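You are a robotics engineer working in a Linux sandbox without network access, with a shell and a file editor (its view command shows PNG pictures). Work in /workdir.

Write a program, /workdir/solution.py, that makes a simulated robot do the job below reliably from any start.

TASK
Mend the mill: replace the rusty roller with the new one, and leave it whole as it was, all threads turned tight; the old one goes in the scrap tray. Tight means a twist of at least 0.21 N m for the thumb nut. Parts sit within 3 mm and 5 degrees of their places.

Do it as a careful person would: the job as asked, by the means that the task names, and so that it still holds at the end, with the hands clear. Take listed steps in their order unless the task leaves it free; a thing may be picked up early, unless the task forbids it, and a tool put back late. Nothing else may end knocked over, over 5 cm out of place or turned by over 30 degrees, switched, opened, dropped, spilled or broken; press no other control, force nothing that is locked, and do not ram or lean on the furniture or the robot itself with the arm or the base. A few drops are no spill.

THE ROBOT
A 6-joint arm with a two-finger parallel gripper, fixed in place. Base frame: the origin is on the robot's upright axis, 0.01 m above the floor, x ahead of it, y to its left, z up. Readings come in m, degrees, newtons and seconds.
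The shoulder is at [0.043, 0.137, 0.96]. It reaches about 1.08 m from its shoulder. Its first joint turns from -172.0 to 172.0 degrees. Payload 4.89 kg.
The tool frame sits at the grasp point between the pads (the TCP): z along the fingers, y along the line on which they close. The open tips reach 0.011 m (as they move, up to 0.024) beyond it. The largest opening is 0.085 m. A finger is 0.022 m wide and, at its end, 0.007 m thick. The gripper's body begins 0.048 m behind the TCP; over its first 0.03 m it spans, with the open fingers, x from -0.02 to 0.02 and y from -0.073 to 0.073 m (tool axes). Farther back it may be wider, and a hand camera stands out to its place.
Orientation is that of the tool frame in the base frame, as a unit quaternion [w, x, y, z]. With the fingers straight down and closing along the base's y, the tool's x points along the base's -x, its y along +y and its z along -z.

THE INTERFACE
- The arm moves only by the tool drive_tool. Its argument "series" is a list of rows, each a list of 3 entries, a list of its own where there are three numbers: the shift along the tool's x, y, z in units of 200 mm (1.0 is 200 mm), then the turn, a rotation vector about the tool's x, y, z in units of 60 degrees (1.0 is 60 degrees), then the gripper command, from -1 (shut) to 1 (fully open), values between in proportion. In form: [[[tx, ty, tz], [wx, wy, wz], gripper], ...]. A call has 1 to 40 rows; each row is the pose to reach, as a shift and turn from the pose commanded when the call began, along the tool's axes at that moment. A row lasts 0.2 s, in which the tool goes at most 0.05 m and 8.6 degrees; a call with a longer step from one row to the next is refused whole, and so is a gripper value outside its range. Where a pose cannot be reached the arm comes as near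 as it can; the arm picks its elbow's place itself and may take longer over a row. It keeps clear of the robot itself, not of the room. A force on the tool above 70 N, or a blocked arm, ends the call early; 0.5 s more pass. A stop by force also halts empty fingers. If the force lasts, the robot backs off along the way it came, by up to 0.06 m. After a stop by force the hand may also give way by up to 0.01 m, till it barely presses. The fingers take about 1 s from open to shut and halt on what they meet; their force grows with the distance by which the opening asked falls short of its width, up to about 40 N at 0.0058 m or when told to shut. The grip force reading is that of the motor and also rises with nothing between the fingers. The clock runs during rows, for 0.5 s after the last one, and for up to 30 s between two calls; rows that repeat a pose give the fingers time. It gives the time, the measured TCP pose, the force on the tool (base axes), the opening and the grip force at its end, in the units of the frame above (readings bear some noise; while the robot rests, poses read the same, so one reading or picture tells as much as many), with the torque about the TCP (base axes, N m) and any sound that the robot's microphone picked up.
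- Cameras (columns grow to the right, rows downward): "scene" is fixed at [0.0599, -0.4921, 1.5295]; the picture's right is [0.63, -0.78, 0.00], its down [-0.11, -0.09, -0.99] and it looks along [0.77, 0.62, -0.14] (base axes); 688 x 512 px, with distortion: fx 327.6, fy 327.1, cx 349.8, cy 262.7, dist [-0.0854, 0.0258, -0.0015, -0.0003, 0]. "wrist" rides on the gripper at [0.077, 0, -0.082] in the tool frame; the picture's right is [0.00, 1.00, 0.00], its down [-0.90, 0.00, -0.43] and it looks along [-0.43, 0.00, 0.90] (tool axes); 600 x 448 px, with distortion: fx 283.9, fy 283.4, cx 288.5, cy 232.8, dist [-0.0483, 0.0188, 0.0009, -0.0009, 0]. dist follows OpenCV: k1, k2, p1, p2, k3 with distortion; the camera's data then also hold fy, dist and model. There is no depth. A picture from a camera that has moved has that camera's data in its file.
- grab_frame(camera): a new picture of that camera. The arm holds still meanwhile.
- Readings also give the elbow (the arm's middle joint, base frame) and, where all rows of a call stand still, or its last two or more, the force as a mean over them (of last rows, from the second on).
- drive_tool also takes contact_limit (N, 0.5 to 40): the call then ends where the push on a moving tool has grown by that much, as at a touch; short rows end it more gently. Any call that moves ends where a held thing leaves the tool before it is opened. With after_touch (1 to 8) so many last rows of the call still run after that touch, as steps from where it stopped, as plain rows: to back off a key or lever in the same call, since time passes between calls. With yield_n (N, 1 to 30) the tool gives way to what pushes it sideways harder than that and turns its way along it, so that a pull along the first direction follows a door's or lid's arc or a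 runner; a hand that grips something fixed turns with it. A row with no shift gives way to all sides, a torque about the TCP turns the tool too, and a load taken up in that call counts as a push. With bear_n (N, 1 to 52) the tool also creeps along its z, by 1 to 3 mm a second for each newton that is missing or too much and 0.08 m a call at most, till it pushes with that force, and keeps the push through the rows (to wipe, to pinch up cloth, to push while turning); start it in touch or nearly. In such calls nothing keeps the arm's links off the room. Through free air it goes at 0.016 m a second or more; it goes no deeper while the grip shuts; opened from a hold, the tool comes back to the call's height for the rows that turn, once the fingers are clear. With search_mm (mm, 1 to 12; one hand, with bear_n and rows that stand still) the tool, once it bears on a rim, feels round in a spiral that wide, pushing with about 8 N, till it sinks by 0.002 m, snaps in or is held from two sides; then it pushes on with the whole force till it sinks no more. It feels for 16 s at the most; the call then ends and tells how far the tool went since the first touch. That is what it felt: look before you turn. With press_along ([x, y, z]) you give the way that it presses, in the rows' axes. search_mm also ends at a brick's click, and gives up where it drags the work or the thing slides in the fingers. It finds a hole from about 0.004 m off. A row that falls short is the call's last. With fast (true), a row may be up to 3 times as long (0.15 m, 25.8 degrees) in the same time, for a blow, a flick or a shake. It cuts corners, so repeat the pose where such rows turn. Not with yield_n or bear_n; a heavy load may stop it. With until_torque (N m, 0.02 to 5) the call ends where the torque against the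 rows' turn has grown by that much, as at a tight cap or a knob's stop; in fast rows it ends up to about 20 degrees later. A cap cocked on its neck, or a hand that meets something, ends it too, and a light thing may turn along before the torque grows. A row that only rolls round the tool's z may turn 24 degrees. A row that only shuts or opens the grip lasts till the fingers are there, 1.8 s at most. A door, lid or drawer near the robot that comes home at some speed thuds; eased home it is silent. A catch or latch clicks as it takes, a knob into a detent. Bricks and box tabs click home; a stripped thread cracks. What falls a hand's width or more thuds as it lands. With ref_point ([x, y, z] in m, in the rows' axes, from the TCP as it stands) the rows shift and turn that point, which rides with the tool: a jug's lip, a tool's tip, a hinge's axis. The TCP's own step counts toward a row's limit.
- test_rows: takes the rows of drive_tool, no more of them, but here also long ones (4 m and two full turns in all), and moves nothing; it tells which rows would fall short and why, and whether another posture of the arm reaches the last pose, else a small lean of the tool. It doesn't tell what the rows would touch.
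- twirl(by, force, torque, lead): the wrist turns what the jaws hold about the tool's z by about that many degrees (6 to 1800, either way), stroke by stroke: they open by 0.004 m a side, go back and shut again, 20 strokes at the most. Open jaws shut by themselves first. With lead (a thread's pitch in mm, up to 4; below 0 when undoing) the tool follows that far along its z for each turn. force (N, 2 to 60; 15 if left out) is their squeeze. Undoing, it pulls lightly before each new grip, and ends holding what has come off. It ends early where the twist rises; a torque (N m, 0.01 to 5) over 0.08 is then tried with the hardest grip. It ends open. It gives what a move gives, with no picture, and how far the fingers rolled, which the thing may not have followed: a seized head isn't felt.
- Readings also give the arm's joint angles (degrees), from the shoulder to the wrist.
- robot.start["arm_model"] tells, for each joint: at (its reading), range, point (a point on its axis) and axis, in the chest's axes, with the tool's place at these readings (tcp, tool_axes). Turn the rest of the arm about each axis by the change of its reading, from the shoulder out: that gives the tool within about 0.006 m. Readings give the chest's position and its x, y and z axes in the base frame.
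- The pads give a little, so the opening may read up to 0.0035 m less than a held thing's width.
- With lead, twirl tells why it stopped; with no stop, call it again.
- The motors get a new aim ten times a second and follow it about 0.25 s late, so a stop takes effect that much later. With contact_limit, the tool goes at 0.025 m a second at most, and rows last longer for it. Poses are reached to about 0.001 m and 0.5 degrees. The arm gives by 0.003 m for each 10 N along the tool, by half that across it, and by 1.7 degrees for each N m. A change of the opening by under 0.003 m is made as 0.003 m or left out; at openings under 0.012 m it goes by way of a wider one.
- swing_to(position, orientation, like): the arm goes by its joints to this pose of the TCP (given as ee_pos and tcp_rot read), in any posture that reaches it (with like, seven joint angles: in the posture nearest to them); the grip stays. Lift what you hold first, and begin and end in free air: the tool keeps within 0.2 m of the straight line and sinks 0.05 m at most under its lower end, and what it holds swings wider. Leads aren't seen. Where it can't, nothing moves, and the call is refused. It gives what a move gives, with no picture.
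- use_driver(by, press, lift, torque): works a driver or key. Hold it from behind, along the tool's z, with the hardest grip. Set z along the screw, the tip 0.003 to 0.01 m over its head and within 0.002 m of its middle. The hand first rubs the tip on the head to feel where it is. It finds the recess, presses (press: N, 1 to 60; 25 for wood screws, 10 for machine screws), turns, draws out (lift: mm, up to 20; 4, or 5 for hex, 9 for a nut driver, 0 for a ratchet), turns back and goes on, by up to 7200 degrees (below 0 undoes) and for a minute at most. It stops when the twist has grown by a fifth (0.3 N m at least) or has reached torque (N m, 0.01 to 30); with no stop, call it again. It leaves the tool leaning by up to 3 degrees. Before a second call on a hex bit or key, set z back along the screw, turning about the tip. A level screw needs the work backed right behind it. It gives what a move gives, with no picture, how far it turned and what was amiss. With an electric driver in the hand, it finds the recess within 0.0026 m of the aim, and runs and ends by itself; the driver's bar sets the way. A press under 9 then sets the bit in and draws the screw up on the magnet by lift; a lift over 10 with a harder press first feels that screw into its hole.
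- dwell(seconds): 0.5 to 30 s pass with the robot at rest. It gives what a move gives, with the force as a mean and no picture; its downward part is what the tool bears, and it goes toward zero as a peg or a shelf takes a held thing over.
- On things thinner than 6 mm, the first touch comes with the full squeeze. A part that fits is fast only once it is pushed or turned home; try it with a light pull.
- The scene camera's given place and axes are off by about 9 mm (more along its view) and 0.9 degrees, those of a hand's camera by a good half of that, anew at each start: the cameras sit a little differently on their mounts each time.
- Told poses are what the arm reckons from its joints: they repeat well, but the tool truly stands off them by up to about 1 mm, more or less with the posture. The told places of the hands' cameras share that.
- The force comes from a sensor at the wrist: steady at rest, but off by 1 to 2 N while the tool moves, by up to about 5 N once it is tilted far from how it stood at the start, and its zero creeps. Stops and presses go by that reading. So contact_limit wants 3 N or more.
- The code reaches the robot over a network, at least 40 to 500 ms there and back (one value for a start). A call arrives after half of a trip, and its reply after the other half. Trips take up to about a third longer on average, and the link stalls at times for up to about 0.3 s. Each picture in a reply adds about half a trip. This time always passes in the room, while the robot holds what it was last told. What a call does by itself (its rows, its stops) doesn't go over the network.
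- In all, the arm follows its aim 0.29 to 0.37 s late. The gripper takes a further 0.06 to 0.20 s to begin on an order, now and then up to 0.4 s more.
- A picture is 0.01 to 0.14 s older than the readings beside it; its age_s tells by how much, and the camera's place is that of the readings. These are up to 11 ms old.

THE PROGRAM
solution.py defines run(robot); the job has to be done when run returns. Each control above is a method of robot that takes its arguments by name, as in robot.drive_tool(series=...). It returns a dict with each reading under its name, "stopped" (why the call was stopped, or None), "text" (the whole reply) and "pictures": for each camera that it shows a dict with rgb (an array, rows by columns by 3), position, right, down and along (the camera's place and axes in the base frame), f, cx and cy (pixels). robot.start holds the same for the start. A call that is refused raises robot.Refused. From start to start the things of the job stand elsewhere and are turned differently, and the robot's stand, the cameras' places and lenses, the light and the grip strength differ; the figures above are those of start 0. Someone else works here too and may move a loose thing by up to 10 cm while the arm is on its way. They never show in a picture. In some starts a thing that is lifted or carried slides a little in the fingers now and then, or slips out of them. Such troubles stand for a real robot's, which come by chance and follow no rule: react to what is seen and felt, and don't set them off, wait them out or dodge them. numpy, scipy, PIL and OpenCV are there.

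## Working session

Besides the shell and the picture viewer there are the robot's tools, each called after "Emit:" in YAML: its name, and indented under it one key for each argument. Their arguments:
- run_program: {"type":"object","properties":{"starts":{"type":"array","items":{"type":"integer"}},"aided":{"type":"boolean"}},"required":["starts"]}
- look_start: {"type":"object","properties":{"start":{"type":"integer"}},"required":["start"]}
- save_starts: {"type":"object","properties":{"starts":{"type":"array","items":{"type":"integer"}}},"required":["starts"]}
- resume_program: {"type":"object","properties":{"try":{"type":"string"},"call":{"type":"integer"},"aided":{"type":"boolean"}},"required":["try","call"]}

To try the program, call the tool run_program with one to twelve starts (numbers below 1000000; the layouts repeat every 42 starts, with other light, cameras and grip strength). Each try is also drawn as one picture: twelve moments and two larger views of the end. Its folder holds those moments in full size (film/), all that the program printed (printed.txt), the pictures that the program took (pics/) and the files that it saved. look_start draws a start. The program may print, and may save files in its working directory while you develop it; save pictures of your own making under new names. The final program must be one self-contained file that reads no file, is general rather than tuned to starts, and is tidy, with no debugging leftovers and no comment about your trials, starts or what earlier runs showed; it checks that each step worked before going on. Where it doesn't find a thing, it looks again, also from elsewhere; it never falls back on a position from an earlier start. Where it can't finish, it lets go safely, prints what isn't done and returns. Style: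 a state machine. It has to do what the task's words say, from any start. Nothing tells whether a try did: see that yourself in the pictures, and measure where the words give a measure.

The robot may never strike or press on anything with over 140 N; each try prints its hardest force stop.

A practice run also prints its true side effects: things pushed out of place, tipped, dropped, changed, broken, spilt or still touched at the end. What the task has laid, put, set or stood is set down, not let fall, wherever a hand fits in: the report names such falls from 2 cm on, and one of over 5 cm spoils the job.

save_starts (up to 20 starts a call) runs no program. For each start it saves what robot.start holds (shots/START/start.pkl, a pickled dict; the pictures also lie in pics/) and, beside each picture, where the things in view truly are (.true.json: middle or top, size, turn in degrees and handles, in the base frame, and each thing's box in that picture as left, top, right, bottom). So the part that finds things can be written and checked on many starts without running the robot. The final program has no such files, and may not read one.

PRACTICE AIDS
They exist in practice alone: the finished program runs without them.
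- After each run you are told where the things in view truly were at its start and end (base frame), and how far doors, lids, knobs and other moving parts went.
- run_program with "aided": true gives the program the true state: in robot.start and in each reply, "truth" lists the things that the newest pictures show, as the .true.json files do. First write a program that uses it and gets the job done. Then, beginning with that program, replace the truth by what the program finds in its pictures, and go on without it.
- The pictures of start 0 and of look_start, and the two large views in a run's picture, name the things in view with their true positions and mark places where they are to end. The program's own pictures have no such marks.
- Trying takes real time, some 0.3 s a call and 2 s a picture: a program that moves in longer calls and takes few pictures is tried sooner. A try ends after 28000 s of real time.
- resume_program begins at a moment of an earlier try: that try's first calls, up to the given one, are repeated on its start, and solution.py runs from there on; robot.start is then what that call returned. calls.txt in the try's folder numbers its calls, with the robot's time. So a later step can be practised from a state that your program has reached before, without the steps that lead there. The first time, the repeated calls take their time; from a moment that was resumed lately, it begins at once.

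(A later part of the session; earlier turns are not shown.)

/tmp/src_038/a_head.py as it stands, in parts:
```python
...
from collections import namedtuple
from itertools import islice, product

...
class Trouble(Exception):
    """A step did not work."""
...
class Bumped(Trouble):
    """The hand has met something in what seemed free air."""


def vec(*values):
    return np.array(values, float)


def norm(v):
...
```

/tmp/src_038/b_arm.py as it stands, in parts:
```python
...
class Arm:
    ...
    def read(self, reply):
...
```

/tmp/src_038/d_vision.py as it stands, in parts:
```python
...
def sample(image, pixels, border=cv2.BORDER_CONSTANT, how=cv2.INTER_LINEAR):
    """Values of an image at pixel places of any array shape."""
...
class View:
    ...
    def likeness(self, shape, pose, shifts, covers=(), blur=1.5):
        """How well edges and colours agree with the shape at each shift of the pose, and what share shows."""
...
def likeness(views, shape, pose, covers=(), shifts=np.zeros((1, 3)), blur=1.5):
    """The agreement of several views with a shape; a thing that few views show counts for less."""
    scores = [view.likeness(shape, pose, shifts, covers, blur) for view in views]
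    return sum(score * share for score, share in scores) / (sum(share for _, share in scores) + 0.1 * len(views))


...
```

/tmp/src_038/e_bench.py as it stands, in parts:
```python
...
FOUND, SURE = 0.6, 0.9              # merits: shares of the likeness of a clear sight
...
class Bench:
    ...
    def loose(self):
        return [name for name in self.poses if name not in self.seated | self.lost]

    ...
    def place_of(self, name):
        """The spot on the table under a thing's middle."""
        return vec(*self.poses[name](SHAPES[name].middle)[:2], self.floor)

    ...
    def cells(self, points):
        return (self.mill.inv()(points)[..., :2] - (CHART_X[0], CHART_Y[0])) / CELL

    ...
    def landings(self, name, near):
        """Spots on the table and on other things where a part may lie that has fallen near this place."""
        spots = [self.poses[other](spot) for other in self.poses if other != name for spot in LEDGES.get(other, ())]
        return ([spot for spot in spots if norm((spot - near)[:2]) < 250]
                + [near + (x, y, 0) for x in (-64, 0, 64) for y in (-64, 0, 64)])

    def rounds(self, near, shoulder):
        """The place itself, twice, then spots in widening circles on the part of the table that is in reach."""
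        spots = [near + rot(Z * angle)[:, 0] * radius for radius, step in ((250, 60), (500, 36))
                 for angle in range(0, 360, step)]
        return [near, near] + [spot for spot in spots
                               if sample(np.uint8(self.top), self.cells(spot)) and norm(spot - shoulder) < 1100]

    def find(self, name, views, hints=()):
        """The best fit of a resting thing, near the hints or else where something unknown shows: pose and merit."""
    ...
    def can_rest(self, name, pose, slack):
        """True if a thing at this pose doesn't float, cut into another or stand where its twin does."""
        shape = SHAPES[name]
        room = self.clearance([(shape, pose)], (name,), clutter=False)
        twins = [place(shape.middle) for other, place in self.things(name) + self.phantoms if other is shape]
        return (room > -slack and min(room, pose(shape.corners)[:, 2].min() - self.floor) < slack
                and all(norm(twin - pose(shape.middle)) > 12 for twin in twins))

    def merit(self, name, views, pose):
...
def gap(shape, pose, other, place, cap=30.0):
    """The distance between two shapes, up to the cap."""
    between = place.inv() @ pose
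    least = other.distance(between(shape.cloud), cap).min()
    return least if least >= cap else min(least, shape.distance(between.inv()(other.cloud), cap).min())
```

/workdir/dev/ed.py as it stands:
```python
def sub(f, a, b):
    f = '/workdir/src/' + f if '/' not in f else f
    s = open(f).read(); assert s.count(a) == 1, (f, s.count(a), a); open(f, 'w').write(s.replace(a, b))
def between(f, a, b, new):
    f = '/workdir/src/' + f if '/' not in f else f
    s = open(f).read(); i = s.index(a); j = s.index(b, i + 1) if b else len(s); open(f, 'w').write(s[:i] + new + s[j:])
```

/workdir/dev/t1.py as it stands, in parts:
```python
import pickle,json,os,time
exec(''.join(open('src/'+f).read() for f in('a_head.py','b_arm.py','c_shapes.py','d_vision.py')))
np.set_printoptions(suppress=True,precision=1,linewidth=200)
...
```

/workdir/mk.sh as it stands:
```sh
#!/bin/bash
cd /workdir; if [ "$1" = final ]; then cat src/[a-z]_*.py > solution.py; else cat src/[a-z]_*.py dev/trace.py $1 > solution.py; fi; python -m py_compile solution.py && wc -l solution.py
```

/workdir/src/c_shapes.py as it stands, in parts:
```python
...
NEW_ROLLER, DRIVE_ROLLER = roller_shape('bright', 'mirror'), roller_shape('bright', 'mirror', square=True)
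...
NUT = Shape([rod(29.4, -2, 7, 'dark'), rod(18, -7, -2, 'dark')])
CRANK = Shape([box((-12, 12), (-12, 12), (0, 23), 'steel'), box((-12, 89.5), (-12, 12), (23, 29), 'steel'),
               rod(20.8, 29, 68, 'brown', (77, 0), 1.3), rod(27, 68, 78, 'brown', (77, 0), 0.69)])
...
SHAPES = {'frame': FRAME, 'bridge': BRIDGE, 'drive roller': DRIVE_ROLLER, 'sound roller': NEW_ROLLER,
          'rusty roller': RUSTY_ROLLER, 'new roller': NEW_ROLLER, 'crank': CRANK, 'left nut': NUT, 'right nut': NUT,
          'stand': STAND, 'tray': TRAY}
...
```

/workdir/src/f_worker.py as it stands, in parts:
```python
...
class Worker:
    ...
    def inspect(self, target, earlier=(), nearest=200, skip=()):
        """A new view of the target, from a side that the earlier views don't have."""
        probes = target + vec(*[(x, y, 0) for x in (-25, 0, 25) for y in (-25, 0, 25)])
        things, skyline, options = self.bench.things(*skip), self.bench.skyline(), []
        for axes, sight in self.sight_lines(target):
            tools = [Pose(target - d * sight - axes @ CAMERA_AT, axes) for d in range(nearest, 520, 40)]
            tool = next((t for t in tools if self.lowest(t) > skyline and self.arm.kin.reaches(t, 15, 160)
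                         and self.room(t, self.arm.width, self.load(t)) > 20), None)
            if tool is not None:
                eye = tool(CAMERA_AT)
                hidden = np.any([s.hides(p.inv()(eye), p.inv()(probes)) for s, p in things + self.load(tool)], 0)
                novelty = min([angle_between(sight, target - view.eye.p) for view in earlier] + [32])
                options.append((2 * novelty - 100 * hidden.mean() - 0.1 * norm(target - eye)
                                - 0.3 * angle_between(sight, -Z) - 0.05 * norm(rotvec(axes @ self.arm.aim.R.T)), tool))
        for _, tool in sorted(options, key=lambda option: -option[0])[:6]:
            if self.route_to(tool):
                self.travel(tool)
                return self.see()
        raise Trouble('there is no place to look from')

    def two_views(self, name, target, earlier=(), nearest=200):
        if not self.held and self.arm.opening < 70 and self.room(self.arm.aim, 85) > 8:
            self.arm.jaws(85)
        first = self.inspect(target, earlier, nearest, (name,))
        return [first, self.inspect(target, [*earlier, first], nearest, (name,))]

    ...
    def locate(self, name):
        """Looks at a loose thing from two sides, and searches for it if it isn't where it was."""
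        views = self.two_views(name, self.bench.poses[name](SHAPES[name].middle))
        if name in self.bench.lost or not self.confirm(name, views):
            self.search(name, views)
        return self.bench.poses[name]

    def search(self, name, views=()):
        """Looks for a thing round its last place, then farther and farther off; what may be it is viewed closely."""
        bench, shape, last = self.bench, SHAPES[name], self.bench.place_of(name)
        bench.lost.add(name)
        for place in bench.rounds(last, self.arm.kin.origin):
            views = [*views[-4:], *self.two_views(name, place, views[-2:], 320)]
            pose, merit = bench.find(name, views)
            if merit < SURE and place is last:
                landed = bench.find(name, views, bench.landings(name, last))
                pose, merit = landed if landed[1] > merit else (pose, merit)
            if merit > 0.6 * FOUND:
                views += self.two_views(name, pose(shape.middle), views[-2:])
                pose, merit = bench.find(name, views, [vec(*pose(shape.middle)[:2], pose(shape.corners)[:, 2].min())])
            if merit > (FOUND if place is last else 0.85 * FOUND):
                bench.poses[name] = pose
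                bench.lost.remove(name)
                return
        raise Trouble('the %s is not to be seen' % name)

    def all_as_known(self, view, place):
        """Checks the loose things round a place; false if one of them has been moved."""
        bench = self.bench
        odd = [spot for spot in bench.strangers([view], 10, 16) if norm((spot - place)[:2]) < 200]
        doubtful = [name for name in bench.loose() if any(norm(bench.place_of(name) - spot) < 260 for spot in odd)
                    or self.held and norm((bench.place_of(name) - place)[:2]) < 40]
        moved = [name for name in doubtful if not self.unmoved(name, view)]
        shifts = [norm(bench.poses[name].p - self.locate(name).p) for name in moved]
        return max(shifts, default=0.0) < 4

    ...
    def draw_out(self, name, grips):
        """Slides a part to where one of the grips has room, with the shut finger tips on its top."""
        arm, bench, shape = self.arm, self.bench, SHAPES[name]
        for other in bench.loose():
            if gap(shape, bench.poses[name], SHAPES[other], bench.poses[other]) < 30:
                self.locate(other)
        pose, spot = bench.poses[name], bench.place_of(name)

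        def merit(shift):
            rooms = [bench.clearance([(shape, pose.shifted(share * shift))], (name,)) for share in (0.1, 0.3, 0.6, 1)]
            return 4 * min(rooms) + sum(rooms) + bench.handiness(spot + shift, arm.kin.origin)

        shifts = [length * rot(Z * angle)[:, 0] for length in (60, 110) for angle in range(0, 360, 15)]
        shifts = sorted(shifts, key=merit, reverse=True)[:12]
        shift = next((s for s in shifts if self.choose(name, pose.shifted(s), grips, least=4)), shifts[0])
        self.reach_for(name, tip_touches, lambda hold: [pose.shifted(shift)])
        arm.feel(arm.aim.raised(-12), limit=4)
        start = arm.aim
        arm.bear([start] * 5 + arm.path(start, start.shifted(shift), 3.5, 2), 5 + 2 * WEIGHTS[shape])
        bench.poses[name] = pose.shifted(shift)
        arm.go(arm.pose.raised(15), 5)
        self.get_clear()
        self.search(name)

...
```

```bash
cd /workdir && cat > /tmp/e.py <<'E'
exec(open('dev/ed.py').read())
sub('a_head.py', "from itertools import", "from contextlib import suppress\nfrom itertools import")
sub('a_head.py', '''in what seemed free air."""

''', '''in what seemed free air."""


class NoView(Trouble):
    """The camera can't be brought to look at a place."""

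''')
sub('f_worker.py', "raise Trouble('there is no place to look from')", "raise NoView('there is no place to look from')")
between('f_worker.py', '    def search(self, name, views=()):', '    def all_as_known(', '''    def locate_near(self, name, distance):
        """Looks again at the loose things within this distance of the named one."""
        poses = self.bench.poses
        for other in self.bench.loose():
            if gap(SHAPES[name], poses[name], SHAPES[other], poses[other], distance) < distance:
                self.locate(other)

    def search(self, name, views=()):
        """Looks for a thing round its last place, then farther and farther off; what may be it is viewed closely."""
        bench, shape, last = self.bench, SHAPES[name], self.bench.place_of(name)
        bench.lost.add(name)
        for count, place in enumerate(bench.rounds(last, self.arm.kin.origin)):
            with suppress(NoView):
                if count == 1:
                    self.locate_near(name, 80)
                views = [*views[-4:], *self.two_views(name, place, views[-2:], 320)]
                pose, merit = bench.find(name, views)
                if merit < SURE and place is last:
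                    landed = bench.find(name, views, bench.landings(name, last))
                    pose, merit = landed if landed[1] > merit else (pose, merit)
                if merit > 0.6 * FOUND:
                    views += self.two_views(name, pose(shape.middle), views[-2:])
                    foot = vec(*pose(shape.middle)[:2], pose(shape.corners)[:, 2].min())
                    pose, merit = bench.find(name, views, [foot])
                if merit > (FOUND if place is last else 0.85 * FOUND):
                    bench.poses[name] = pose
                    bench.lost.discard(name)
                    return
        raise Trouble('the %s is not to be seen' % name)

''')
sub('f_worker.py', """        for other in bench.loose():
            if gap(shape, bench.poses[name], SHAPES[other], bench.poses[other]) < 30:
                self.locate(other)
        pose, spot""", """        self.locate_near(name, 30)
        pose, spot""")
sub('e_bench.py', """        return (room > -slack and min(room, pose(shape.corners)[:, 2].min() - self.floor) < slack
""", """        return (room > -slack and min(room, pose(shape.corners)[:, 2].min() - self.floor) < slack
                and sample(self.clutter, self.cells(pose(shape.middle))) < 80
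""")
E
python3 /tmp/e.py; cat rs; cat dev/res.py; cat dev/which.py dev/inject.py dev/slips.py dev/b27.py
```

```text
#!/bin/bash
# rs RUN VIEW FIRST LAST: build a resume program, print the call number of that view
cd /workdir; python - "$@" <<'P'
import sys, pickle, zlib, base64, re
run, k, first, last = sys.argv[1:5]; d = pickle.load(open('runs/%s/v%03d.pkl' % (run, int(k)), 'rb')); d.pop('pic')
open('/tmp/state.py', 'w').write('\nSTATE = %r\nFIRST, LAST = %r, %r\n' % (base64.b64encode(zlib.compress(pickle.dumps(d))), first, last))
print('held', d['held'], 'calls', sorted({int(l.split()[0]) for l in open('runs/%s/log.txt' % run) if re.match(r' *\d+ +\d+s p%s ' % k, l)}))
P
./mk.sh "/tmp/state.py dev/res.py"

# ---- resume: rebuild the job from a saved view
import base64, zlib
def run(robot):
    job = Job(Spy(robot)); d = pickle.loads(zlib.decompress(base64.b64decode(STATE)))
    b = job.bench = Bench(Pose(*d['mill'])); b.poses = {n: Pose(*p) for n, p in d['poses'].items()}; b.seated = d['seated']
    b.top = np.unpackbits(d['top'])[:b.top.size].reshape(b.top.shape) > 0; b.clutter = np.float32(d['clutter']) * 2
    hull = np.zeros(b.top.shape, np.uint8); cv2.fillConvexPoly(hull, cv2.convexHull(cv2.findNonZero(np.uint8(b.top))), 1); b.inland = depth_inside(hull)
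    job.mount, job.gains = d['mount'], d['gains']
    state, troubles = FIRST, []
    try:
        while state != LAST and len(troubles) < TRIES:
            step, following = STATES[state]
            try:
                if troubles: job.recover(troubles[-1])
                step(job); state, troubles = following, []
            except (Trouble, robot.Refused) as trouble:
                print('Trouble in "%s": %s' % (state, trouble)); troubles.append(trouble)
    except Exception: print(traceback.format_exc()[-600:])

WHICH = {'[0.264, 0.4146, 1.1129, 0.1883, 0.4144, 1.196]': 3, '[0.3547, 0.4288, 1.1684, 0.2783, 0.4287, 1.2516]': 64, '[0.4003, 0.4219, 1.1648, 0.3244, 0.4218, 1.2477]': 108, '[0.4263, 0.4236, 1.137, 0.3504, 0.4233, 1.22]': 102, '[0.1997, 0.511, 1.1791, 0.1257, 0.5111, 1.2581]': 106, '[0.3544, 0.2655, 1.0903, 0.279, 0.2655, 1.1718]': 39, '[0.2141, 0.518, 1.1032, 0.1383, 0.5178, 1.1861]': 23, '[0.5487, -0.1134, 1.0866, 0.4727, -0.1139, 1.1697]': 33, '[0.3533, -0.2998, 1.1418, 0.2772, -0.3001, 1.2248]': 8, '[0.466, 0.2679, 1.0746, 0.39, 0.2676, 1.1573]': 42, '[0.416, 0.2996, 1.162, 0.3398, 0.2994, 1.245]': 5, '[0.3966, 0.329, 1.1317, 0.3206, 0.3288, 1.2148]': 17, '[0.3765, 0.3024, 1.1098, 0.3004, 0.3024, 1.1925]': 35, '[0.5568, 0.0619, 1.0904, 0.4808, 0.0619, 1.1733]': 26, '[-0.1357, 0.5298, 1.1032, -0.2118, 0.5295, 1.1858]': 27, '[0.1996, 0.4188, 1.0771, 0.1239, 0.4187, 1.1601]': 21, '[0.1579, 0.4944, 1.1281, 0.0819, 0.494, 1.2111]': 9, '[0.1161, 0.548, 1.1247, 0.04, 0.5477, 1.2075]': 2, '[0.2758, 0.3947, 1.0906, 0.1999, 0.3945, 1.1738]': 68, '[0.2417, 0.5526, 1.0718, 0.1655, 0.5528, 1.1547]': 11, '[0.4282, 0.3445, 1.0795, 0.352, 0.3445, 1.1626]': 25, '[-0.0948, 0.5053, 1.107, -0.1709, 0.5047, 1.1901]': 13, '[-0.0749, 0.5397, 1.1324, -0.1508, 0.5396, 1.2153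]': 6, '[0.3347, 0.4492, 1.1434, 0.2588, 0.4492, 1.2262]': 14, '[0.2726, 0.4547, 1.1314, 0.1968, 0.4548, 1.2145]': 94, '[-0.0053, 0.5202, 1.12, -0.081, 0.52, 1.203]': 19, '[0.5605, -0.0127, 1.0766, 0.4845, -0.013, 1.1596]': 29, '[0.116, 0.4915, 1.1403, 0.0401, 0.491, 1.2233]': 60, '[0.0288, 0.5334, 1.1785, -0.0471, 0.5333, 1.2613]': 30, '[0.4514, 0.332, 1.1676, 0.3758, 0.3316, 1.2507]': 24, '[-0.155, 0.4981, 1.1058, -0.2311, 0.4977, 1.1887]': 36, '[0.5837, -0.0451, 1.0897, 0.5076, -0.0451, 1.1727]': 52, '[0.1327, 0.5449, 1.1501, 0.0569, 0.5444, 1.2332]': 41, '[0.6095, 0.1941, 1.09, 0.5336, 0.1942, 1.1732]': 66, '[0.3283, 0.4044, 1.0757, 0.2523, 0.4041, 1.1586]': 7, '[0.5477, 0.1964, 1.1291, 0.4717, 0.1961, 1.212]': 0, '[0.3394, 0.2788, 1.1015, 0.2632, 0.2787, 1.1845]': 31, '[-0.1581, 0.4476, 1.1728, -0.2341, 0.4476, 1.2555]': 22, '[0.272, 0.4779, 1.108, 0.196, 0.4778, 1.1908]': 20, '[0.3825, 0.2864, 1.158, 0.3065, 0.2861, 1.2408]': 110, '[0.256, 0.4983, 1.1825, 0.18, 0.4982, 1.2655]': 10, '[-0.1918, 0.4337, 1.1904, -0.267, 0.4337, 1.2721]': 18, '[0.1049, 0.5097, 1.1454, 0.0292, 0.5094, 1.2283]': 15, '[-0.1994, 0.4856, 1.1006, -0.2756, 0.4856, 1.1836]': 43, '[0.4093, 0.2754, 1.1149, 0.3335, 0.2751, 1.1979]': 32, '[0.374, 0.4181, 1.1235, 0.2977, 0.4178, 1.2064]': 37, '[0.4442, 0.2703, 1.1569, 0.3679, 0.2698, 1.2396]': 12, '[0.3298, 0.3332, 1.1361, 0.2539, 0.3331, 1.219]': 16, '[0.3738, -0.3226, 1.0948, 0.2978, -0.3229, 1.1781]': 4, '[0.1277, 0.4811, 1.1356, 0.0519, 0.4809, 1.2188]': 40, '[0.4521, 0.3621, 1.0894, 0.3761, 0.362, 1.172]': 38, '[-0.2383, 0.4062, 1.0795, -0.3142, 0.4062, 1.1626]': 1, '[0.4934, 0.1584, 1.1105, 0.4174, 0.1578, 1.1937]': 28, '[0.3781, 0.2641, 1.0879, 0.3023, 0.2639, 1.1708]': 34}
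def which(robot):
    s = robot.start; return WHICH.get(str(np.round(list(s['ee_pos']) + list(s['pictures']['wrist']['position']), 4).tolist()))

# ---- injected drops (practice only)
import random
D = dict(left=None)
_drive = Arm.drive
def drive_(self, poses, **o):
    if D['left'] is not None and self.held_width and norm(poses[-1].p - self.aim.p) > 3 and 'bear_n' not in o:
        if D['left'] < min(len(poses), 36):
            k = D['left']; D['left'] = None
            steps = [self.aim.inv() @ p for p in (poses + poses[-1:] * 4)[:k + 4]]
            g = min(1, (self.held_width + 14) / 42.5 - 1)
            rows = [[(s.p / 200).tolist(), (rotvec(s.R) / 60).tolist(), g if i >= k + 1 else -1] for i, s in enumerate(steps)]
            j = T['job']; L('DROP', j.held, ms(poses[k] @ j.hold))
            self.read(self.robot.drive_tool(series=rows)); self.aim = self.pose; self.opening = self.width
            self.robot.dwell(seconds=3)
            raise Slipped('dropped')
        D['left'] -= min(len(poses), 36)
    return _drive(self, poses, **o)
Arm.drive = drive_
TN = {'crank': 'mill crank', 'left nut': 'thumb nut', 'right nut': 'thumb nut', 'bridge': 'bridge plate', 'rusty roller': 'rusty roller', 'new roller': 'roller'}
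def true_place(job, name):
    b = job.bench; out = []
    for cam in ('wrist', 'scene'):
        for t in job.arm.robot.grab_frame(camera=cam).get('truth', []):
            if t['name'] == TN[name]:
                c = np.array(t['centre']) * 1000
                if all(norm(p(SHAPES[n].middle) - c) > 8 for n, p in b.poses.items() if n != name and SHAPES[n] is SHAPES[name]): out.append((c, t))
        if out: return out[0]
    return None, None

P_DROP, MAX_DROPS = 0.3, 3
_take = Worker.take
def take_(self, name):
    D['left'] = None; _take(self, name)
    if 'seed' not in D: D['seed'] = 1; random.seed(str(self.arm.robot.start['pictures']['wrist']['f']) + str(self.arm.robot.start['ee_pos']))
    if D.get('n', 0) < MAX_DROPS and D.get('last') != name and random.random() < P_DROP: D['left'] = random.randrange(0, 34)
Worker.take = take_
_ff = Worker.find_fallen
def ff_(self):
    name = self.held; D['n'] = D.get('n', 0) + 1; D['last'] = name
    c, t = true_place(self, name)
    L('TRUE', name, 'unseen' if c is None else (self.bench.mill.inv()(c), t['tilt']))
    _ff(self)
Worker.find_fallen = ff_
_jaws = Arm.jaws
def jaws_(self, o): D['left'] = None; _jaws(self, o)
Arm.jaws = jaws_

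# ---- batch 27: bridge drops at set distances, tightness check
PLAN = {6: (12, 100), 29: (130, 60), 30: (70, 35)}
_drive2 = Arm.drive
def drive2_(self, poses, **o):
    j = T['job']
    if D.get('at') and j.held == 'bridge' and not o:
        ds = [norm(((p @ j.hold).p - j.bench.mill.p)[:2]) - D['at'] for p in [self.aim] + poses]
        if min(ds) < 0 < max(ds): D['left'] = int(np.argmin(np.abs(ds[1:]))); D['at'] = None
    return _drive2(self, poses, **o)
Arm.drive = drive2_
def arm_drop(d):
    def f(job): D['at'] = d
    return f
def series(job):
    a = job.arm
    def yaw(name):
        c = job.bench.seat(name).p
        return [t['yaw'] for cam in ('wrist',) for t in a.robot.grab_frame(camera=cam).get('truth', []) if t['name'] == 'thumb nut' and norm(np.array(t['centre']) * 1000 - c) < 15]
    for name in STUDS:
        job.reach_for(name, plain_grips); out = [yaw(name)]
        if name == 'right nut': a.robot.twirl(by=-150, force=25, lead=-PITCH); out.append(yaw(name))
        for t in (0.1, 0.15, 0.21, 0.25, 0.3, 0.3, 0.35, 0.4, 0.5, 0.6, 0.8, 1.1):
            r = a.robot.twirl(by=360, force=25, lead=PITCH, torque=t)
            out.append((t, yaw(name), 'T' if 'rose to the torque' in r['text'] else r['stopped'], 'crack' in r['text'] or ''))
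        L('TORQUE', name, out); a.read(r); a.aim = a.pose; a.jaws(45); a.go(a.pose.raised(45), 8)
_run2 = run
def run(robot):
    global P_DROP
    s = which(robot)
    if s in PLAN:
        P_DROP = 0
        STATES['undo the right nut'] = (STATES['undo the right nut'][0], 'a1'); STATES['a1'] = (arm_drop(PLAN[s][0]), 'take off the bridge')
        STATES['take off the bridge'] = (STATES['take off the bridge'][0], 'a2'); STATES['a2'] = (arm_drop(PLAN[s][1]), 'put on the bridge')
        STATES['put on the bridge'] = (staged('put on', lambda job: (job.bench.height_of('bridge') < 40 and job.check_rollers('drive roller', 'sound roller', 'rusty roller'), job.put_on('bridge', pace=1.0))), 'tighten the left nut')
        STATES['put on the crank'] = (STATES['put on the crank'][0], 'withdraw')
    if s == 4:
        P_DROP = 0; STATES['undo the left nut'] = (series, None)
    _run2(robot)
trace(Arm, 'press')
```

```bash
cd /workdir && sed -i "s/    job.mount, job.gains = d\['mount'\], d\['gains'\]/    job.mount, job.gains = d['mount'], d['gains']; b.lost.clear()/" dev/res.py && sed -i "s/b.clutter = np.float32(d\['clutter'\]) \* 2$/b.clutter = np.float32(d['clutter']) * 2; b.lost.clear(); b.inland = depth_inside(b.top)/" dev/lib.py && ./rs 038_start224 100 'put on the crank' 'check the tray'
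```

```text
held None calls [600]
2184 solution.py
```

Emit:
resume_program:
  try: "038_start224"
  call: 600

```text
start 224: the program ran to its end; ended at 2379 s after 212 calls; force stops 0; side effects: none; picture: runs/039_start224/film.png
truly, at the start (base frame, m): drive roller middle [0.553, 0.589, 0.843], turned -23.0 degrees; roller middle [0.505, 0.584, 0.832], turned -38.0 degrees; roller middle [0.672, 0.466, 0.817], turned 47.0 degrees; bridge plate middle [0.542, 0.576, 0.885], turned -38.0 degrees; bronze bush middle [0.553, 0.589, 0.89], turned -38.0 degrees; bronze bush middle [0.505, 0.584, 0.89], turned -38.0 degrees; bronze bush middle [0.558, 0.542, 0.89], turned -38.0 degrees; mill crank middle [0.537, 0.552, 0.938], turned -113.0 degrees; thumb nut middle [0.473, 0.631, 0.898], turned -38.0 degrees; thumb nut middle [0.611, 0.522, 0.898], turned -38.0 degrees; rusty roller middle [0.558, 0.542, 0.832], turned -38.0 degrees; scrap tray top [0.824, 0.363, 0.754], turned -30.0 degrees
truly, at the end (base frame, m): drive roller middle [0.552, 0.589, 0.843], turned -25.0 degrees; roller middle [0.505, 0.584, 0.832], turned -38.0 degrees; roller middle [0.558, 0.542, 0.832], turned 141.0 degrees; bridge plate middle [0.542, 0.576, 0.885], turned -39.0 degrees; bronze bush middle [0.552, 0.589, 0.89], turned -40.0 degrees; bronze bush middle [0.505, 0.584, 0.89], turned -39.0 degrees; bronze bush middle [0.558, 0.542, 0.89], turned -39.0 degrees; mill crank middle [0.535, 0.552, 0.938], turned -115.0 degrees; thumb nut middle [0.473, 0.631, 0.898], turned -8.0 degrees; thumb nut middle [0.611, 0.522, 0.898], turned 171.0 degrees; rusty roller middle [0.817, 0.371, 0.778], turned 145.0 degrees; scrap tray top [0.824, 0.363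, 0.754], turned -30.0 degrees; scrap tray middle [0.824, 0.363, 0.765], turned -30.0 degrees
Trouble in "put on the crank": the hand has no room at the crank
```

```bash
cd /workdir && W=130 ./lg '039_start224' '!!|find|touch|choose|sits|\*\*'
```

```text
# 039_start224
0 p0 choose crank [46.2 143. -133.3] y-164.1 t15.0 . -> grip(h180 l-0 o45) 
11 p4 find crank [4] -> ([-76.1 289. -89.4] y-2.9 t90.0 0.47) (14s cpu)
11 p4 find crank [4] [20] -> ([73.4 278.1 -122.5] y174.7 t88.9 0.61) (50s cpu)
17 p6 find crank [6] [1] -> ([73.4 278. -122.3] y174.8 t89.2 0.62) (7s cpu)
17 p6 choose crank [73.4 278. -122.3] y174.8 t89.2 . None -> None 
17 p6 !! Trouble('the hand has no room at the crank')
17 p6 choose crank [73.4 278. -122.3] y174.8 t89.2 . -> None 
17 p6 choose crank [73.4 278. -122.3] y174.8 t89.2 . -> None 
22 p8 choose crank [60.2 168.2 -122.3] y174.5 t89.8 . -> grip(h-0 l-0 o24) 
32 p12 find crank [4] -> ([73.4 277.6 -122.6] y174.4 t89.8 0.63) (18s cpu)
32 p12 find crank [4] [15] -> ([73.4 277.6 -122.5] y174.4 t89.9 0.63) (34s cpu)
39 p14 find crank [6] [1] -> ([73.4 277.8 -122.7] y174.5 t89.9 0.58) (7s cpu)
45 p16 find crank [6] -> ([73.4 277.5 -122.6] y174.3 t89.3 0.64) (14s cpu)
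45 p16 find crank [6] [15] -> ([73.4 277.7 -122.7] y174.4 t90.4 0.63) (36s cpu)
52 p18 find crank [8] [1] -> ([73.4 277.9 -122.7] y174.5 t90.4 0.57) (7s cpu)
57 p20 find crank [6] -> ([73.3 277.8 -122.6] y174.4 t90.5 0.59) (13s cpu)
63 p22 find crank [8] [1] -> ([73.3 277.9 -122.6] y174.5 t90.2 0.59) (8s cpu)
63 p22 choose crank [73.3 277.9 -122.6] y174.5 t90.2 . . -> grip(h160 l44 o0) 
76 p23 touch [-5.8 212.5 -85.9] y128.4 t15.3 short 6.1 F [1.2 0. 1.3]
89 p25 find crank [2] -> ([55.3 280.5 -90.7] y178.5 t105.0 1.06) (8s cpu)
95 p27 find crank [4] [1] -> ([59.2 284.3 -121.2] y-177.7 t89.3 0.79) (7s cpu)
95 p27 choose crank [59.2 284.3 -121.2] y-177.7 t89.3 . -> None 
95 p27 choose crank [59.2 284.3 -121.2] y-177.7 t89.3 . -> grip(h-78 l-80 o42) 
106 p31 find crank [4] -> ([59.5 283.9 -122.3] y-178.1 t89.8 0.61) (12s cpu)
106 p31 find crank [4] [15] -> ([59.6 283.8 -122.2] y-178.1 t89.8 0.61) (34s cpu)
112 p33 find crank [6] [1] -> ([59.6 283.9 -122.3] y-178.0 t89.9 0.61) (7s cpu)
112 p33 choose crank [59.6 283.9 -122.3] y-178.0 t89.9 . None -> grip(h-114 l-70 o42) 
146 p38 touch [-274.4 -60.4 -89.6] y18.4 t64.2 short 8.3 F [1.8 -0.4 -0.9]
156 p40 find crank [2] -> ([-345. -15. -132.3] y-18.6 t15.5 1.28) (7s cpu)
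161 p42 find crank [4] [1] -> ([-345.3 -14.1 -131.4] y-18.5 t16.3 1.21) (7s cpu)
161 p42 choose crank [-345.3 -14.1 -131.4] y-18.5 t16.3 . -> grip(h180 l-0 o45) 
167 p44 choose crank [-343.8 -11.7 -132.6] y-19.8 t15.3 . None -> grip(h180 l-0 o45) 
201 p48 touch [0.5 16. 62.1] y-74.8 t0.6 short 25.6 F [0.1 -1.5 0.5]
202 p48 ** ['the tool went since the first touch: [-0.0004, -0.0003, -0.0189]', 'stopped in row 16: it sank and bears again, or is
212 p50 sits crank -> True 
```

```bash
cd /workdir && cat > /tmp/e.py <<'E'
exec(open('dev/ed.py').read())
between('e_bench.py', '''        """The share of a clear sight's likeness.''', "        clear = CLEAR", '''        """The share of a clear sight's likeness, with an allowance for the poses in which a thing shows faintly."""
        shape = SHAPES[name]
        faint = {NUT: pose.tilt > 135, CRANK: abs(pose.tilt - 90) < 6,
                 NEW_ROLLER: pose.tilt < 5 and pose.p[2] < self.floor + 9}.get(shape)
''')
E
python3 /tmp/e.py; ./mk.sh; awk 'length > 120' src/*.py
```

```text
2163 solution.py
```

Emit:
run_program:
  starts: [229,230,231,232,233,234,235,236,237,238,239,240]

```text
start 229: the program ran to its end; ended at 1774 s after 659 calls; force stops 0; side effects: none; picture: runs/040_start229/film.png
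truly, at the start (base frame, m): drive roller middle [0.115, 0.859, 0.834], turned 20.0 degrees; roller middle [0.084, 0.822, 0.823], turned 5.0 degrees; roller middle [0.289, 0.788, 0.808], turned 160.0 degrees; bridge plate middle [0.116, 0.842, 0.876], turned 5.0 degrees; bronze bush middle [0.084, 0.822, 0.881], turned 5.0 degrees; bronze bush middle [0.152, 0.829, 0.881], turned 5.0 degrees; mill crank middle [0.129, 0.821, 0.929], turned -70.0 degrees; thumb nut middle [0.029, 0.834, 0.889], turned 5.0 degrees; thumb nut middle [0.204, 0.85, 0.889], turned 5.0 degrees; rusty roller middle [0.152, 0.829, 0.823], turned 5.0 degrees; scrap tray top [0.526, 0.849, 0.745], turned 22.0 degrees
truly, at the end (base frame, m): drive roller middle [0.115, 0.86, 0.834], turned 20.0 degrees; roller middle [0.084, 0.822, 0.823], turned 5.0 degrees; roller middle [0.151, 0.828, 0.823], turned -83.0 degrees; bridge plate middle [0.116, 0.842, 0.876], turned 5.0 degrees; bronze bush middle [0.115, 0.86, 0.881], turned 5.0 degrees; bronze bush middle [0.084, 0.822, 0.881], turned 5.0 degrees; bronze bush middle [0.151, 0.829, 0.881], turned 5.0 degrees; mill crank middle [0.129, 0.822, 0.929], turned -70.0 degrees; thumb nut middle [0.029, 0.834, 0.889], turned 178.0 degrees; thumb nut middle [0.204, 0.85, 0.889], turned -178.0 degrees; rusty roller middle [0.519, 0.848, 0.769], turned -163.0 degrees; scrap tray top [0.526, 0.849, 0.745], turned 22.0 degrees

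start 230: the program ran to its end; ended at 1714 s after 592 calls; force stops 0; side effects: none; picture: runs/040_start230/film.png
truly, at the start (base frame, m): drive roller middle [0.152, 0.794, 0.843], turned 18.0 degrees; roller middle [0.12, 0.759, 0.832], turned 3.0 degrees; roller middle [0.187, 0.676, 0.817], turned 13.0 degrees; bridge plate middle [0.153, 0.777, 0.885], turned 3.0 degrees; bronze bush middle [0.12, 0.759, 0.89], turned 3.0 degrees; bronze bush middle [0.188, 0.762, 0.89], turned 3.0 degrees; mill crank middle [0.165, 0.755, 0.938], turned -72.0 degrees; thumb nut middle [0.065, 0.773, 0.898], turned 3.0 degrees; thumb nut middle [0.241, 0.782, 0.898], turned 3.0 degrees; rusty roller middle [0.188, 0.762, 0.832], turned 3.0 degrees; scrap tray top [0.517, 0.844, 0.754], turned 3.0 degrees
truly, at the end (base frame, m): drive roller middle [0.152, 0.794, 0.843], turned 18.0 degrees; roller middle [0.12, 0.759, 0.832], turned 3.0 degrees; roller middle [0.187, 0.763, 0.832], turned 121.0 degrees; bridge plate middle [0.153, 0.778, 0.885], turned 3.0 degrees; bronze bush middle [0.12, 0.759, 0.89], turned 3.0 degrees; bronze bush middle [0.188, 0.762, 0.89], turned 3.0 degrees; mill crank middle [0.164, 0.755, 0.938], turned -72.0 degrees; thumb nut middle [0.065, 0.773, 0.898], turned 14.0 degrees; thumb nut middle [0.241, 0.782, 0.898], turned 107.0 degrees; rusty roller middle [0.505, 0.846, 0.778], turned -172.0 degrees; scrap tray top [0.517, 0.844, 0.754], turned 3.0 degrees

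start 231: the program ran to its end; ended at 1777 s after 641 calls; force stops 0; side effects: none; picture: runs/040_start231/film.png
truly, at the start (base frame, m): roller middle [0.617, 0.576, 0.815], turned -43.0 degrees; roller middle [0.529, 0.541, 0.8], turned 88.0 degrees; bridge plate middle [0.654, 0.566, 0.867], turned -43.0 degrees; bronze bush middle [0.665, 0.578, 0.872], turned -43.0 degrees; bronze bush middle [0.617, 0.576, 0.872], turned -43.0 degrees; bronze bush middle [0.667, 0.53, 0.872], turned -43.0 degrees; mill crank middle [0.646, 0.542, 0.921], turned -118.0 degrees; thumb nut middle [0.589, 0.626, 0.88], turned -43.0 degrees; thumb nut middle [0.718, 0.506, 0.88], turned -43.0 degrees; rusty roller middle [0.667, 0.53, 0.815], turned -43.0 degrees; scrap tray top [0.7, 0.357, 0.736], turned 48.0 degrees
truly, at the end (base frame, m): drive roller middle [0.665, 0.579, 0.826], turned -29.0 degrees; roller middle [0.617, 0.576, 0.815], turned -43.0 degrees; roller middle [0.667, 0.53, 0.815], turned 166.0 degrees; bridge plate middle [0.653, 0.566, 0.867], turned -43.0 degrees; bronze bush middle [0.665, 0.579, 0.873], turned -43.0 degrees; bronze bush middle [0.617, 0.577, 0.873], turned -43.0 degrees; bronze bush middle [0.667, 0.53, 0.872], turned -43.0 degrees; mill crank middle [0.645, 0.543, 0.921], turned -119.0 degrees; thumb nut middle [0.589, 0.626, 0.88], turned -157.0 degrees; thumb nut middle [0.718, 0.506, 0.88], turned -44.0 degrees; rusty roller middle [0.687, 0.368, 0.761], turned 52.0 degrees; scrap tray top [0.7, 0.357, 0.736], turned 48.0 degrees; scrap tray middle [0.7, 0.357, 0.747], turned 48.0 degrees

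start 232: the program ran to its end; ended at 1825 s after 682 calls; force stops 0; side effects: none; picture: runs/040_start232/film.png
truly, at the start (base frame, m): drive roller middle [0.089, 0.884, 0.832], turned 20.0 degrees; roller middle [0.058, 0.847, 0.821], turned 5.0 degrees; roller middle [0.227, 0.847, 0.785], turned 46.0 degrees; bridge plate middle [0.09, 0.867, 0.874], turned 5.0 degrees; bronze bush middle [0.058, 0.847, 0.879], turned 5.0 degrees; bronze bush middle [0.126, 0.853, 0.879], turned 5.0 degrees; mill crank middle [0.103, 0.846, 0.927], turned -70.0 degrees; thumb nut middle [0.003, 0.86, 0.887], turned 5.0 degrees; thumb nut middle [0.178, 0.875, 0.887], turned 5.0 degrees; rusty roller middle [0.126, 0.853, 0.821], turned 5.0 degrees; scrap tray top [0.481, 0.892, 0.743], turned 14.0 degrees
truly, at the end (base frame, m): drive roller middle [0.089, 0.884, 0.832], turned 20.0 degrees; roller middle [0.058, 0.847, 0.821], turned 5.0 degrees; roller middle [0.125, 0.854, 0.821], turned -25.0 degrees; bridge plate middle [0.09, 0.867, 0.874], turned 5.0 degrees; bronze bush middle [0.088, 0.884, 0.879], turned 5.0 degrees; bronze bush middle [0.058, 0.847, 0.879], turned 5.0 degrees; bronze bush middle [0.125, 0.853, 0.879], turned 5.0 degrees; mill crank middle [0.103, 0.846, 0.927], turned -70.0 degrees; thumb nut middle [0.003, 0.86, 0.887], turned 117.0 degrees; thumb nut middle [0.178, 0.875, 0.887], turned -129.0 degrees; rusty roller middle [0.48, 0.894, 0.768], turned -166.0 degrees; scrap tray top [0.481, 0.892, 0.743], turned 14.0 degrees
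Trouble in "put on the crank": there is no free place for the crank

start 233: the program ran to its end; ended at 1641 s after 595 calls; force stops 0; side effects: none; picture: runs/040_start233/film.png
truly, at the start (base frame, m): drive roller middle [0.238, 0.702, 0.831], turned 10.0 degrees; roller middle [0.201, 0.671, 0.82], turned -5.0 degrees; roller middle [0.382, 0.573, 0.805], turned -100.0 degrees; bridge plate middle [0.236, 0.685, 0.872], turned -5.0 degrees; bronze bush middle [0.238, 0.702, 0.877], turned -5.0 degrees; bronze bush middle [0.201, 0.671, 0.877], turned -5.0 degrees; bronze bush middle [0.268, 0.664, 0.877], turned -5.0 degrees; mill crank middle [0.244, 0.661, 0.926], turned -80.0 degrees; thumb nut middle [0.148, 0.693, 0.885], turned -5.0 degrees; thumb nut middle [0.324, 0.676, 0.885], turned -5.0 degrees; rusty roller middle [0.268, 0.664, 0.82], turned -5.0 degrees; scrap tray top [0.589, 0.672, 0.741], turned 34.0 degrees
truly, at the end (base frame, m): drive roller middle [0.238, 0.702, 0.831], turned 9.0 degrees; roller middle [0.201, 0.671, 0.82], turned -5.0 degrees; roller middle [0.268, 0.665, 0.82], turned 24.0 degrees; bridge plate middle [0.236, 0.685, 0.872], turned -5.0 degrees; bronze bush middle [0.2, 0.671, 0.877], turned -5.0 degrees; bronze bush middle [0.268, 0.665, 0.877], turned -5.0 degrees; mill crank middle [0.244, 0.661, 0.926], turned -81.0 degrees; thumb nut middle [0.148, 0.693, 0.885], turned 154.0 degrees; thumb nut middle [0.324, 0.676, 0.885], turned 91.0 degrees; rusty roller middle [0.583, 0.665, 0.766], turned 32.0 degrees; scrap tray top [0.589, 0.672, 0.741], turned 34.0 degrees

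start 234: the program ran to its end; ended at 1712 s after 642 calls; force stops 0; side effects: none; picture: runs/040_start234/film.png
truly, at the start (base frame, m): drive roller middle [0.535, 0.511, 0.827], turned -27.0 degrees; roller middle [0.487, 0.508, 0.816], turned -42.0 degrees; roller middle [0.586, 0.345, 0.757], turned -77.0 degrees; bridge plate middle [0.524, 0.498, 0.868], turned -42.0 degrees; bronze bush middle [0.535, 0.511, 0.873], turned -42.0 degrees; bronze bush middle [0.487, 0.508, 0.873], turned -42.0 degrees; bronze bush middle [0.538, 0.463, 0.873], turned -42.0 degrees; mill crank middle [0.517, 0.474, 0.922], turned -117.0 degrees; thumb nut middle [0.459, 0.557, 0.881], turned -42.0 degrees; thumb nut middle [0.589, 0.439, 0.881], turned -42.0 degrees; rusty roller middle [0.538, 0.463, 0.816], turned -42.0 degrees; scrap tray top [0.773, 0.206, 0.737], turned -18.0 degrees
truly, at the end (base frame, m): drive roller middle [0.535, 0.511, 0.827], turned -27.0 degrees; roller middle [0.487, 0.508, 0.816], turned -42.0 degrees; roller middle [0.538, 0.463, 0.816], turned 107.0 degrees; bridge plate middle [0.524, 0.498, 0.868], turned -42.0 degrees; bronze bush middle [0.488, 0.508, 0.873], turned -42.0 degrees; bronze bush middle [0.538, 0.463, 0.873], turned -42.0 degrees; mill crank middle [0.517, 0.474, 0.922], turned -117.0 degrees; thumb nut middle [0.459, 0.557, 0.881], turned 114.0 degrees; thumb nut middle [0.589, 0.439, 0.881], turned 95.0 degrees; rusty roller middle [0.767, 0.213, 0.761], turned 165.0 degrees; scrap tray top [0.773, 0.206, 0.737], turned -18.0 degrees

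start 235: the program ran to its end; ended at 1765 s after 594 calls; force stops 0; side effects: none; picture: runs/040_start235/film.png
truly, at the start (base frame, m): drive roller middle [0.11, 0.723, 0.83], turned 8.0 degrees; roller middle [0.072, 0.693, 0.819], turned -7.0 degrees; roller middle [0.279, 0.566, 0.804], turned 121.0 degrees; bridge plate middle [0.108, 0.706, 0.872], turned -7.0 degrees; bronze bush middle [0.072, 0.693, 0.877], turned -7.0 degrees; bronze bush middle [0.14, 0.685, 0.877], turned -7.0 degrees; mill crank middle [0.116, 0.682, 0.925], turned -82.0 degrees; thumb nut middle [0.021, 0.716, 0.885], turned -7.0 degrees; thumb nut middle [0.195, 0.696, 0.885], turned -7.0 degrees; rusty roller middle [0.14, 0.685, 0.819], turned -7.0 degrees; scrap tray top [0.515, 0.645, 0.741], turned 18.0 degrees
truly, at the end (base frame, m): drive roller middle [0.11, 0.723, 0.83], turned 8.0 degrees; roller middle [0.072, 0.693, 0.819], turned -7.0 degrees; roller middle [0.14, 0.685, 0.819], turned -157.0 degrees; bridge plate middle [0.108, 0.706, 0.872], turned -7.0 degrees; bronze bush middle [0.072, 0.693, 0.877], turned -7.0 degrees; bronze bush middle [0.14, 0.685, 0.877], turned -7.0 degrees; mill crank middle [0.116, 0.682, 0.925], turned -82.0 degrees; thumb nut middle [0.021, 0.716, 0.885], turned 166.0 degrees; thumb nut middle [0.195, 0.696, 0.885], turned 88.0 degrees; rusty roller middle [0.502, 0.659, 0.765], turned 3.0 degrees; scrap tray top [0.515, 0.645, 0.741], turned 18.0 degrees

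start 236: the program ran to its end; ended at 1975 s after 654 calls; force stops 0; side effects: none; picture: runs/040_start236/film.png
truly, at the start (base frame, m): drive roller middle [0.552, 0.533, 0.839], turned -23.0 degrees; roller middle [0.504, 0.527, 0.828], turned -38.0 degrees; roller middle [0.624, 0.275, 0.77], turned -26.0 degrees; bridge plate middle [0.542, 0.52, 0.88], turned -38.0 degrees; bronze bush middle [0.552, 0.533, 0.885], turned -38.0 degrees; bronze bush middle [0.504, 0.527, 0.885], turned -38.0 degrees; bronze bush middle [0.558, 0.485, 0.885], turned -38.0 degrees; mill crank middle [0.536, 0.495, 0.934], turned -113.0 degrees; thumb nut middle [0.473, 0.574, 0.893], turned -38.0 degrees; thumb nut middle [0.611, 0.465, 0.893], turned -38.0 degrees; rusty roller middle [0.558, 0.485, 0.828], turned -38.0 degrees; scrap tray top [0.824, 0.297, 0.749], turned -29.0 degrees
truly, at the end (base frame, m): drive roller middle [0.552, 0.533, 0.839], turned -23.0 degrees; roller middle [0.504, 0.527, 0.828], turned -38.0 degrees; roller middle [0.558, 0.485, 0.828], turned -129.0 degrees; bridge plate middle [0.542, 0.519, 0.88], turned -39.0 degrees; bronze bush middle [0.552, 0.533, 0.885], turned -38.0 degrees; bronze bush middle [0.505, 0.527, 0.885], turned -39.0 degrees; bronze bush middle [0.558, 0.485, 0.885], turned -38.0 degrees; mill crank middle [0.536, 0.495, 0.934], turned -113.0 degrees; thumb nut middle [0.473, 0.574, 0.893], turned 76.0 degrees; thumb nut middle [0.611, 0.465, 0.893], turned 99.0 degrees; rusty roller middle [0.828, 0.296, 0.773], turned 169.0 degrees; scrap tray top [0.824, 0.297, 0.749], turned -29.0 degrees

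start 237: the program ran to its end; ended at 1702 s after 602 calls; force stops 0; side effects: none; picture: runs/040_start237/film.png
truly, at the start (base frame, m): drive roller middle [0.076, 0.77, 0.837], turned 19.0 degrees; roller middle [0.045, 0.734, 0.826], turned 4.0 degrees; roller middle [0.037, 0.849, 0.811], turned -20.0 degrees; bridge plate middle [0.077, 0.753, 0.878], turned 4.0 degrees; bronze bush middle [0.076, 0.77, 0.883], turned 4.0 degrees; bronze bush middle [0.045, 0.734, 0.883], turned 4.0 degrees; bronze bush middle [0.112, 0.739, 0.883], turned 4.0 degrees; mill crank middle [0.089, 0.732, 0.932], turned -71.0 degrees; thumb nut middle [-0.01, 0.747, 0.891], turned 4.0 degrees; thumb nut middle [0.165, 0.759, 0.891], turned 4.0 degrees; rusty roller middle [0.112, 0.739, 0.826], turned 4.0 degrees; scrap tray top [0.431, 0.743, 0.747], turned -5.0 degrees
truly, at the end (base frame, m): drive roller middle [0.076, 0.77, 0.837], turned 19.0 degrees; roller middle [0.045, 0.734, 0.826], turned 4.0 degrees; roller middle [0.113, 0.739, 0.826], turned 93.0 degrees; bridge plate middle [0.077, 0.754, 0.878], turned 4.0 degrees; bronze bush middle [0.076, 0.771, 0.884], turned 4.0 degrees; bronze bush middle [0.044, 0.734, 0.884], turned 4.0 degrees; bronze bush middle [0.112, 0.739, 0.883], turned 4.0 degrees; mill crank middle [0.089, 0.732, 0.932], turned -71.0 degrees; thumb nut middle [-0.01, 0.747, 0.891], turned 150.0 degrees; thumb nut middle [0.165, 0.759, 0.891], turned 20.0 degrees; rusty roller middle [0.436, 0.747, 0.772], turned 178.0 degrees; scrap tray top [0.431, 0.743, 0.747], turned -5.0 degrees

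start 238: the program ran to its end; ended at 1720 s after 564 calls; force stops 0; side effects: none; picture: runs/040_start238/film.png
truly, at the start (base frame, m): drive roller middle [0.622, 0.541, 0.826], turned -24.0 degrees; roller middle [0.574, 0.536, 0.815], turned -39.0 degrees; roller middle [0.68, 0.356, 0.8], turned 3.0 degrees; bridge plate middle [0.611, 0.528, 0.868], turned -39.0 degrees; bronze bush middle [0.622, 0.541, 0.873], turned -39.0 degrees; bronze bush middle [0.574, 0.536, 0.873], turned -39.0 degrees; bronze bush middle [0.627, 0.493, 0.873], turned -39.0 degrees; mill crank middle [0.605, 0.504, 0.921], turned -114.0 degrees; thumb nut middle [0.543, 0.583, 0.881], turned -39.0 degrees; thumb nut middle [0.679, 0.472, 0.881], turned -39.0 degrees; rusty roller middle [0.627, 0.493, 0.815], turned -39.0 degrees; scrap tray top [0.935, 0.253, 0.737], turned -39.0 degrees
truly, at the end (base frame, m): drive roller middle [0.622, 0.541, 0.826], turned -24.0 degrees; roller middle [0.574, 0.536, 0.815], turned -39.0 degrees; roller middle [0.627, 0.493, 0.815], turned 80.0 degrees; bridge plate middle [0.611, 0.528, 0.868], turned -39.0 degrees; bronze bush middle [0.622, 0.541, 0.873], turned -38.0 degrees; bronze bush middle [0.574, 0.536, 0.873], turned -39.0 degrees; bronze bush middle [0.627, 0.494, 0.873], turned -39.0 degrees; mill crank middle [0.605, 0.504, 0.921], turned -114.0 degrees; thumb nut middle [0.543, 0.583, 0.881], turned -167.0 degrees; thumb nut middle [0.679, 0.472, 0.881], turned 145.0 degrees; rusty roller middle [0.923, 0.239, 0.761], turned 139.0 degrees; scrap tray top [0.935, 0.253, 0.737], turned -39.0 degrees

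start 239: the program ran to its end; ended at 1746 s after 575 calls; force stops 0; side effects: none; picture: runs/040_start239/film.png
truly, at the start (base frame, m): drive roller middle [0.623, 0.547, 0.824], turned -23.0 degrees; roller middle [0.575, 0.541, 0.813], turned -38.0 degrees; roller middle [0.815, 0.51, 0.798], turned 165.0 degrees; bridge plate middle [0.612, 0.533, 0.865], turned -38.0 degrees; bronze bush middle [0.623, 0.547, 0.87], turned -38.0 degrees; bronze bush middle [0.575, 0.541, 0.87], turned -38.0 degrees; bronze bush middle [0.629, 0.499, 0.87], turned -38.0 degrees; mill crank middle [0.607, 0.509, 0.919], turned -113.0 degrees; thumb nut middle [0.543, 0.587, 0.878], turned -38.0 degrees; thumb nut middle [0.682, 0.479, 0.878], turned -38.0 degrees; rusty roller middle [0.629, 0.499, 0.813], turned -38.0 degrees; scrap tray top [0.9, 0.383, 0.734], turned -30.0 degrees
truly, at the end (base frame, m): drive roller middle [0.623, 0.546, 0.824], turned -23.0 degrees; roller middle [0.575, 0.541, 0.813], turned -38.0 degrees; roller middle [0.629, 0.499, 0.813], turned -128.0 degrees; bridge plate middle [0.612, 0.533, 0.865], turned -38.0 degrees; bronze bush middle [0.622, 0.546, 0.87], turned -38.0 degrees; bronze bush middle [0.575, 0.54, 0.871], turned -38.0 degrees; bronze bush middle [0.628, 0.498, 0.87], turned -38.0 degrees; mill crank middle [0.607, 0.508, 0.919], turned -113.0 degrees; thumb nut middle [0.543, 0.587, 0.878], turned 19.0 degrees; thumb nut middle [0.682, 0.479, 0.878], turned 44.0 degrees; rusty roller middle [0.908, 0.382, 0.759], turned 156.0 degrees; scrap tray top [0.9, 0.383, 0.734], turned -30.0 degrees

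start 240: the program ran to its end; ended at 1834 s after 620 calls; force stops 0; side effects: none; picture: runs/040_start240/film.png
truly, at the start (base frame, m): roller middle [0.046, 0.676, 0.829], turned -6.0 degrees; roller middle [0.259, 0.759, 0.814], turned -170.0 degrees; bridge plate middle [0.081, 0.69, 0.882], turned -6.0 degrees; bronze bush middle [0.046, 0.676, 0.887], turned -6.0 degrees; bronze bush middle [0.113, 0.669, 0.887], turned -6.0 degrees; mill crank middle [0.089, 0.666, 0.935], turned -81.0 degrees; thumb nut middle [-0.006, 0.699, 0.895], turned -6.0 degrees; thumb nut middle [0.169, 0.681, 0.895], turned -6.0 degrees; rusty roller middle [0.113, 0.669, 0.829], turned -6.0 degrees; scrap tray top [0.461, 0.716, 0.751], turned -11.0 degrees
truly, at the end (base frame, m): drive roller middle [0.083, 0.707, 0.84], turned 9.0 degrees; roller middle [0.046, 0.676, 0.829], turned -6.0 degrees; roller middle [0.114, 0.67, 0.829], turned -67.0 degrees; bridge plate middle [0.081, 0.69, 0.882], turned -6.0 degrees; bronze bush middle [0.083, 0.707, 0.887], turned -6.0 degrees; bronze bush middle [0.046, 0.676, 0.887], turned -6.0 degrees; bronze bush middle [0.114, 0.669, 0.887], turned -6.0 degrees; mill crank middle [0.09, 0.666, 0.935], turned -81.0 degrees; thumb nut middle [-0.006, 0.699, 0.895], turned -150.0 degrees; thumb nut middle [0.169, 0.681, 0.895], turned -150.0 degrees; rusty roller middle [0.484, 0.719, 0.776], turned 172.0 degrees; scrap tray top [0.461, 0.716, 0.751], turned -11.0 degrees
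```

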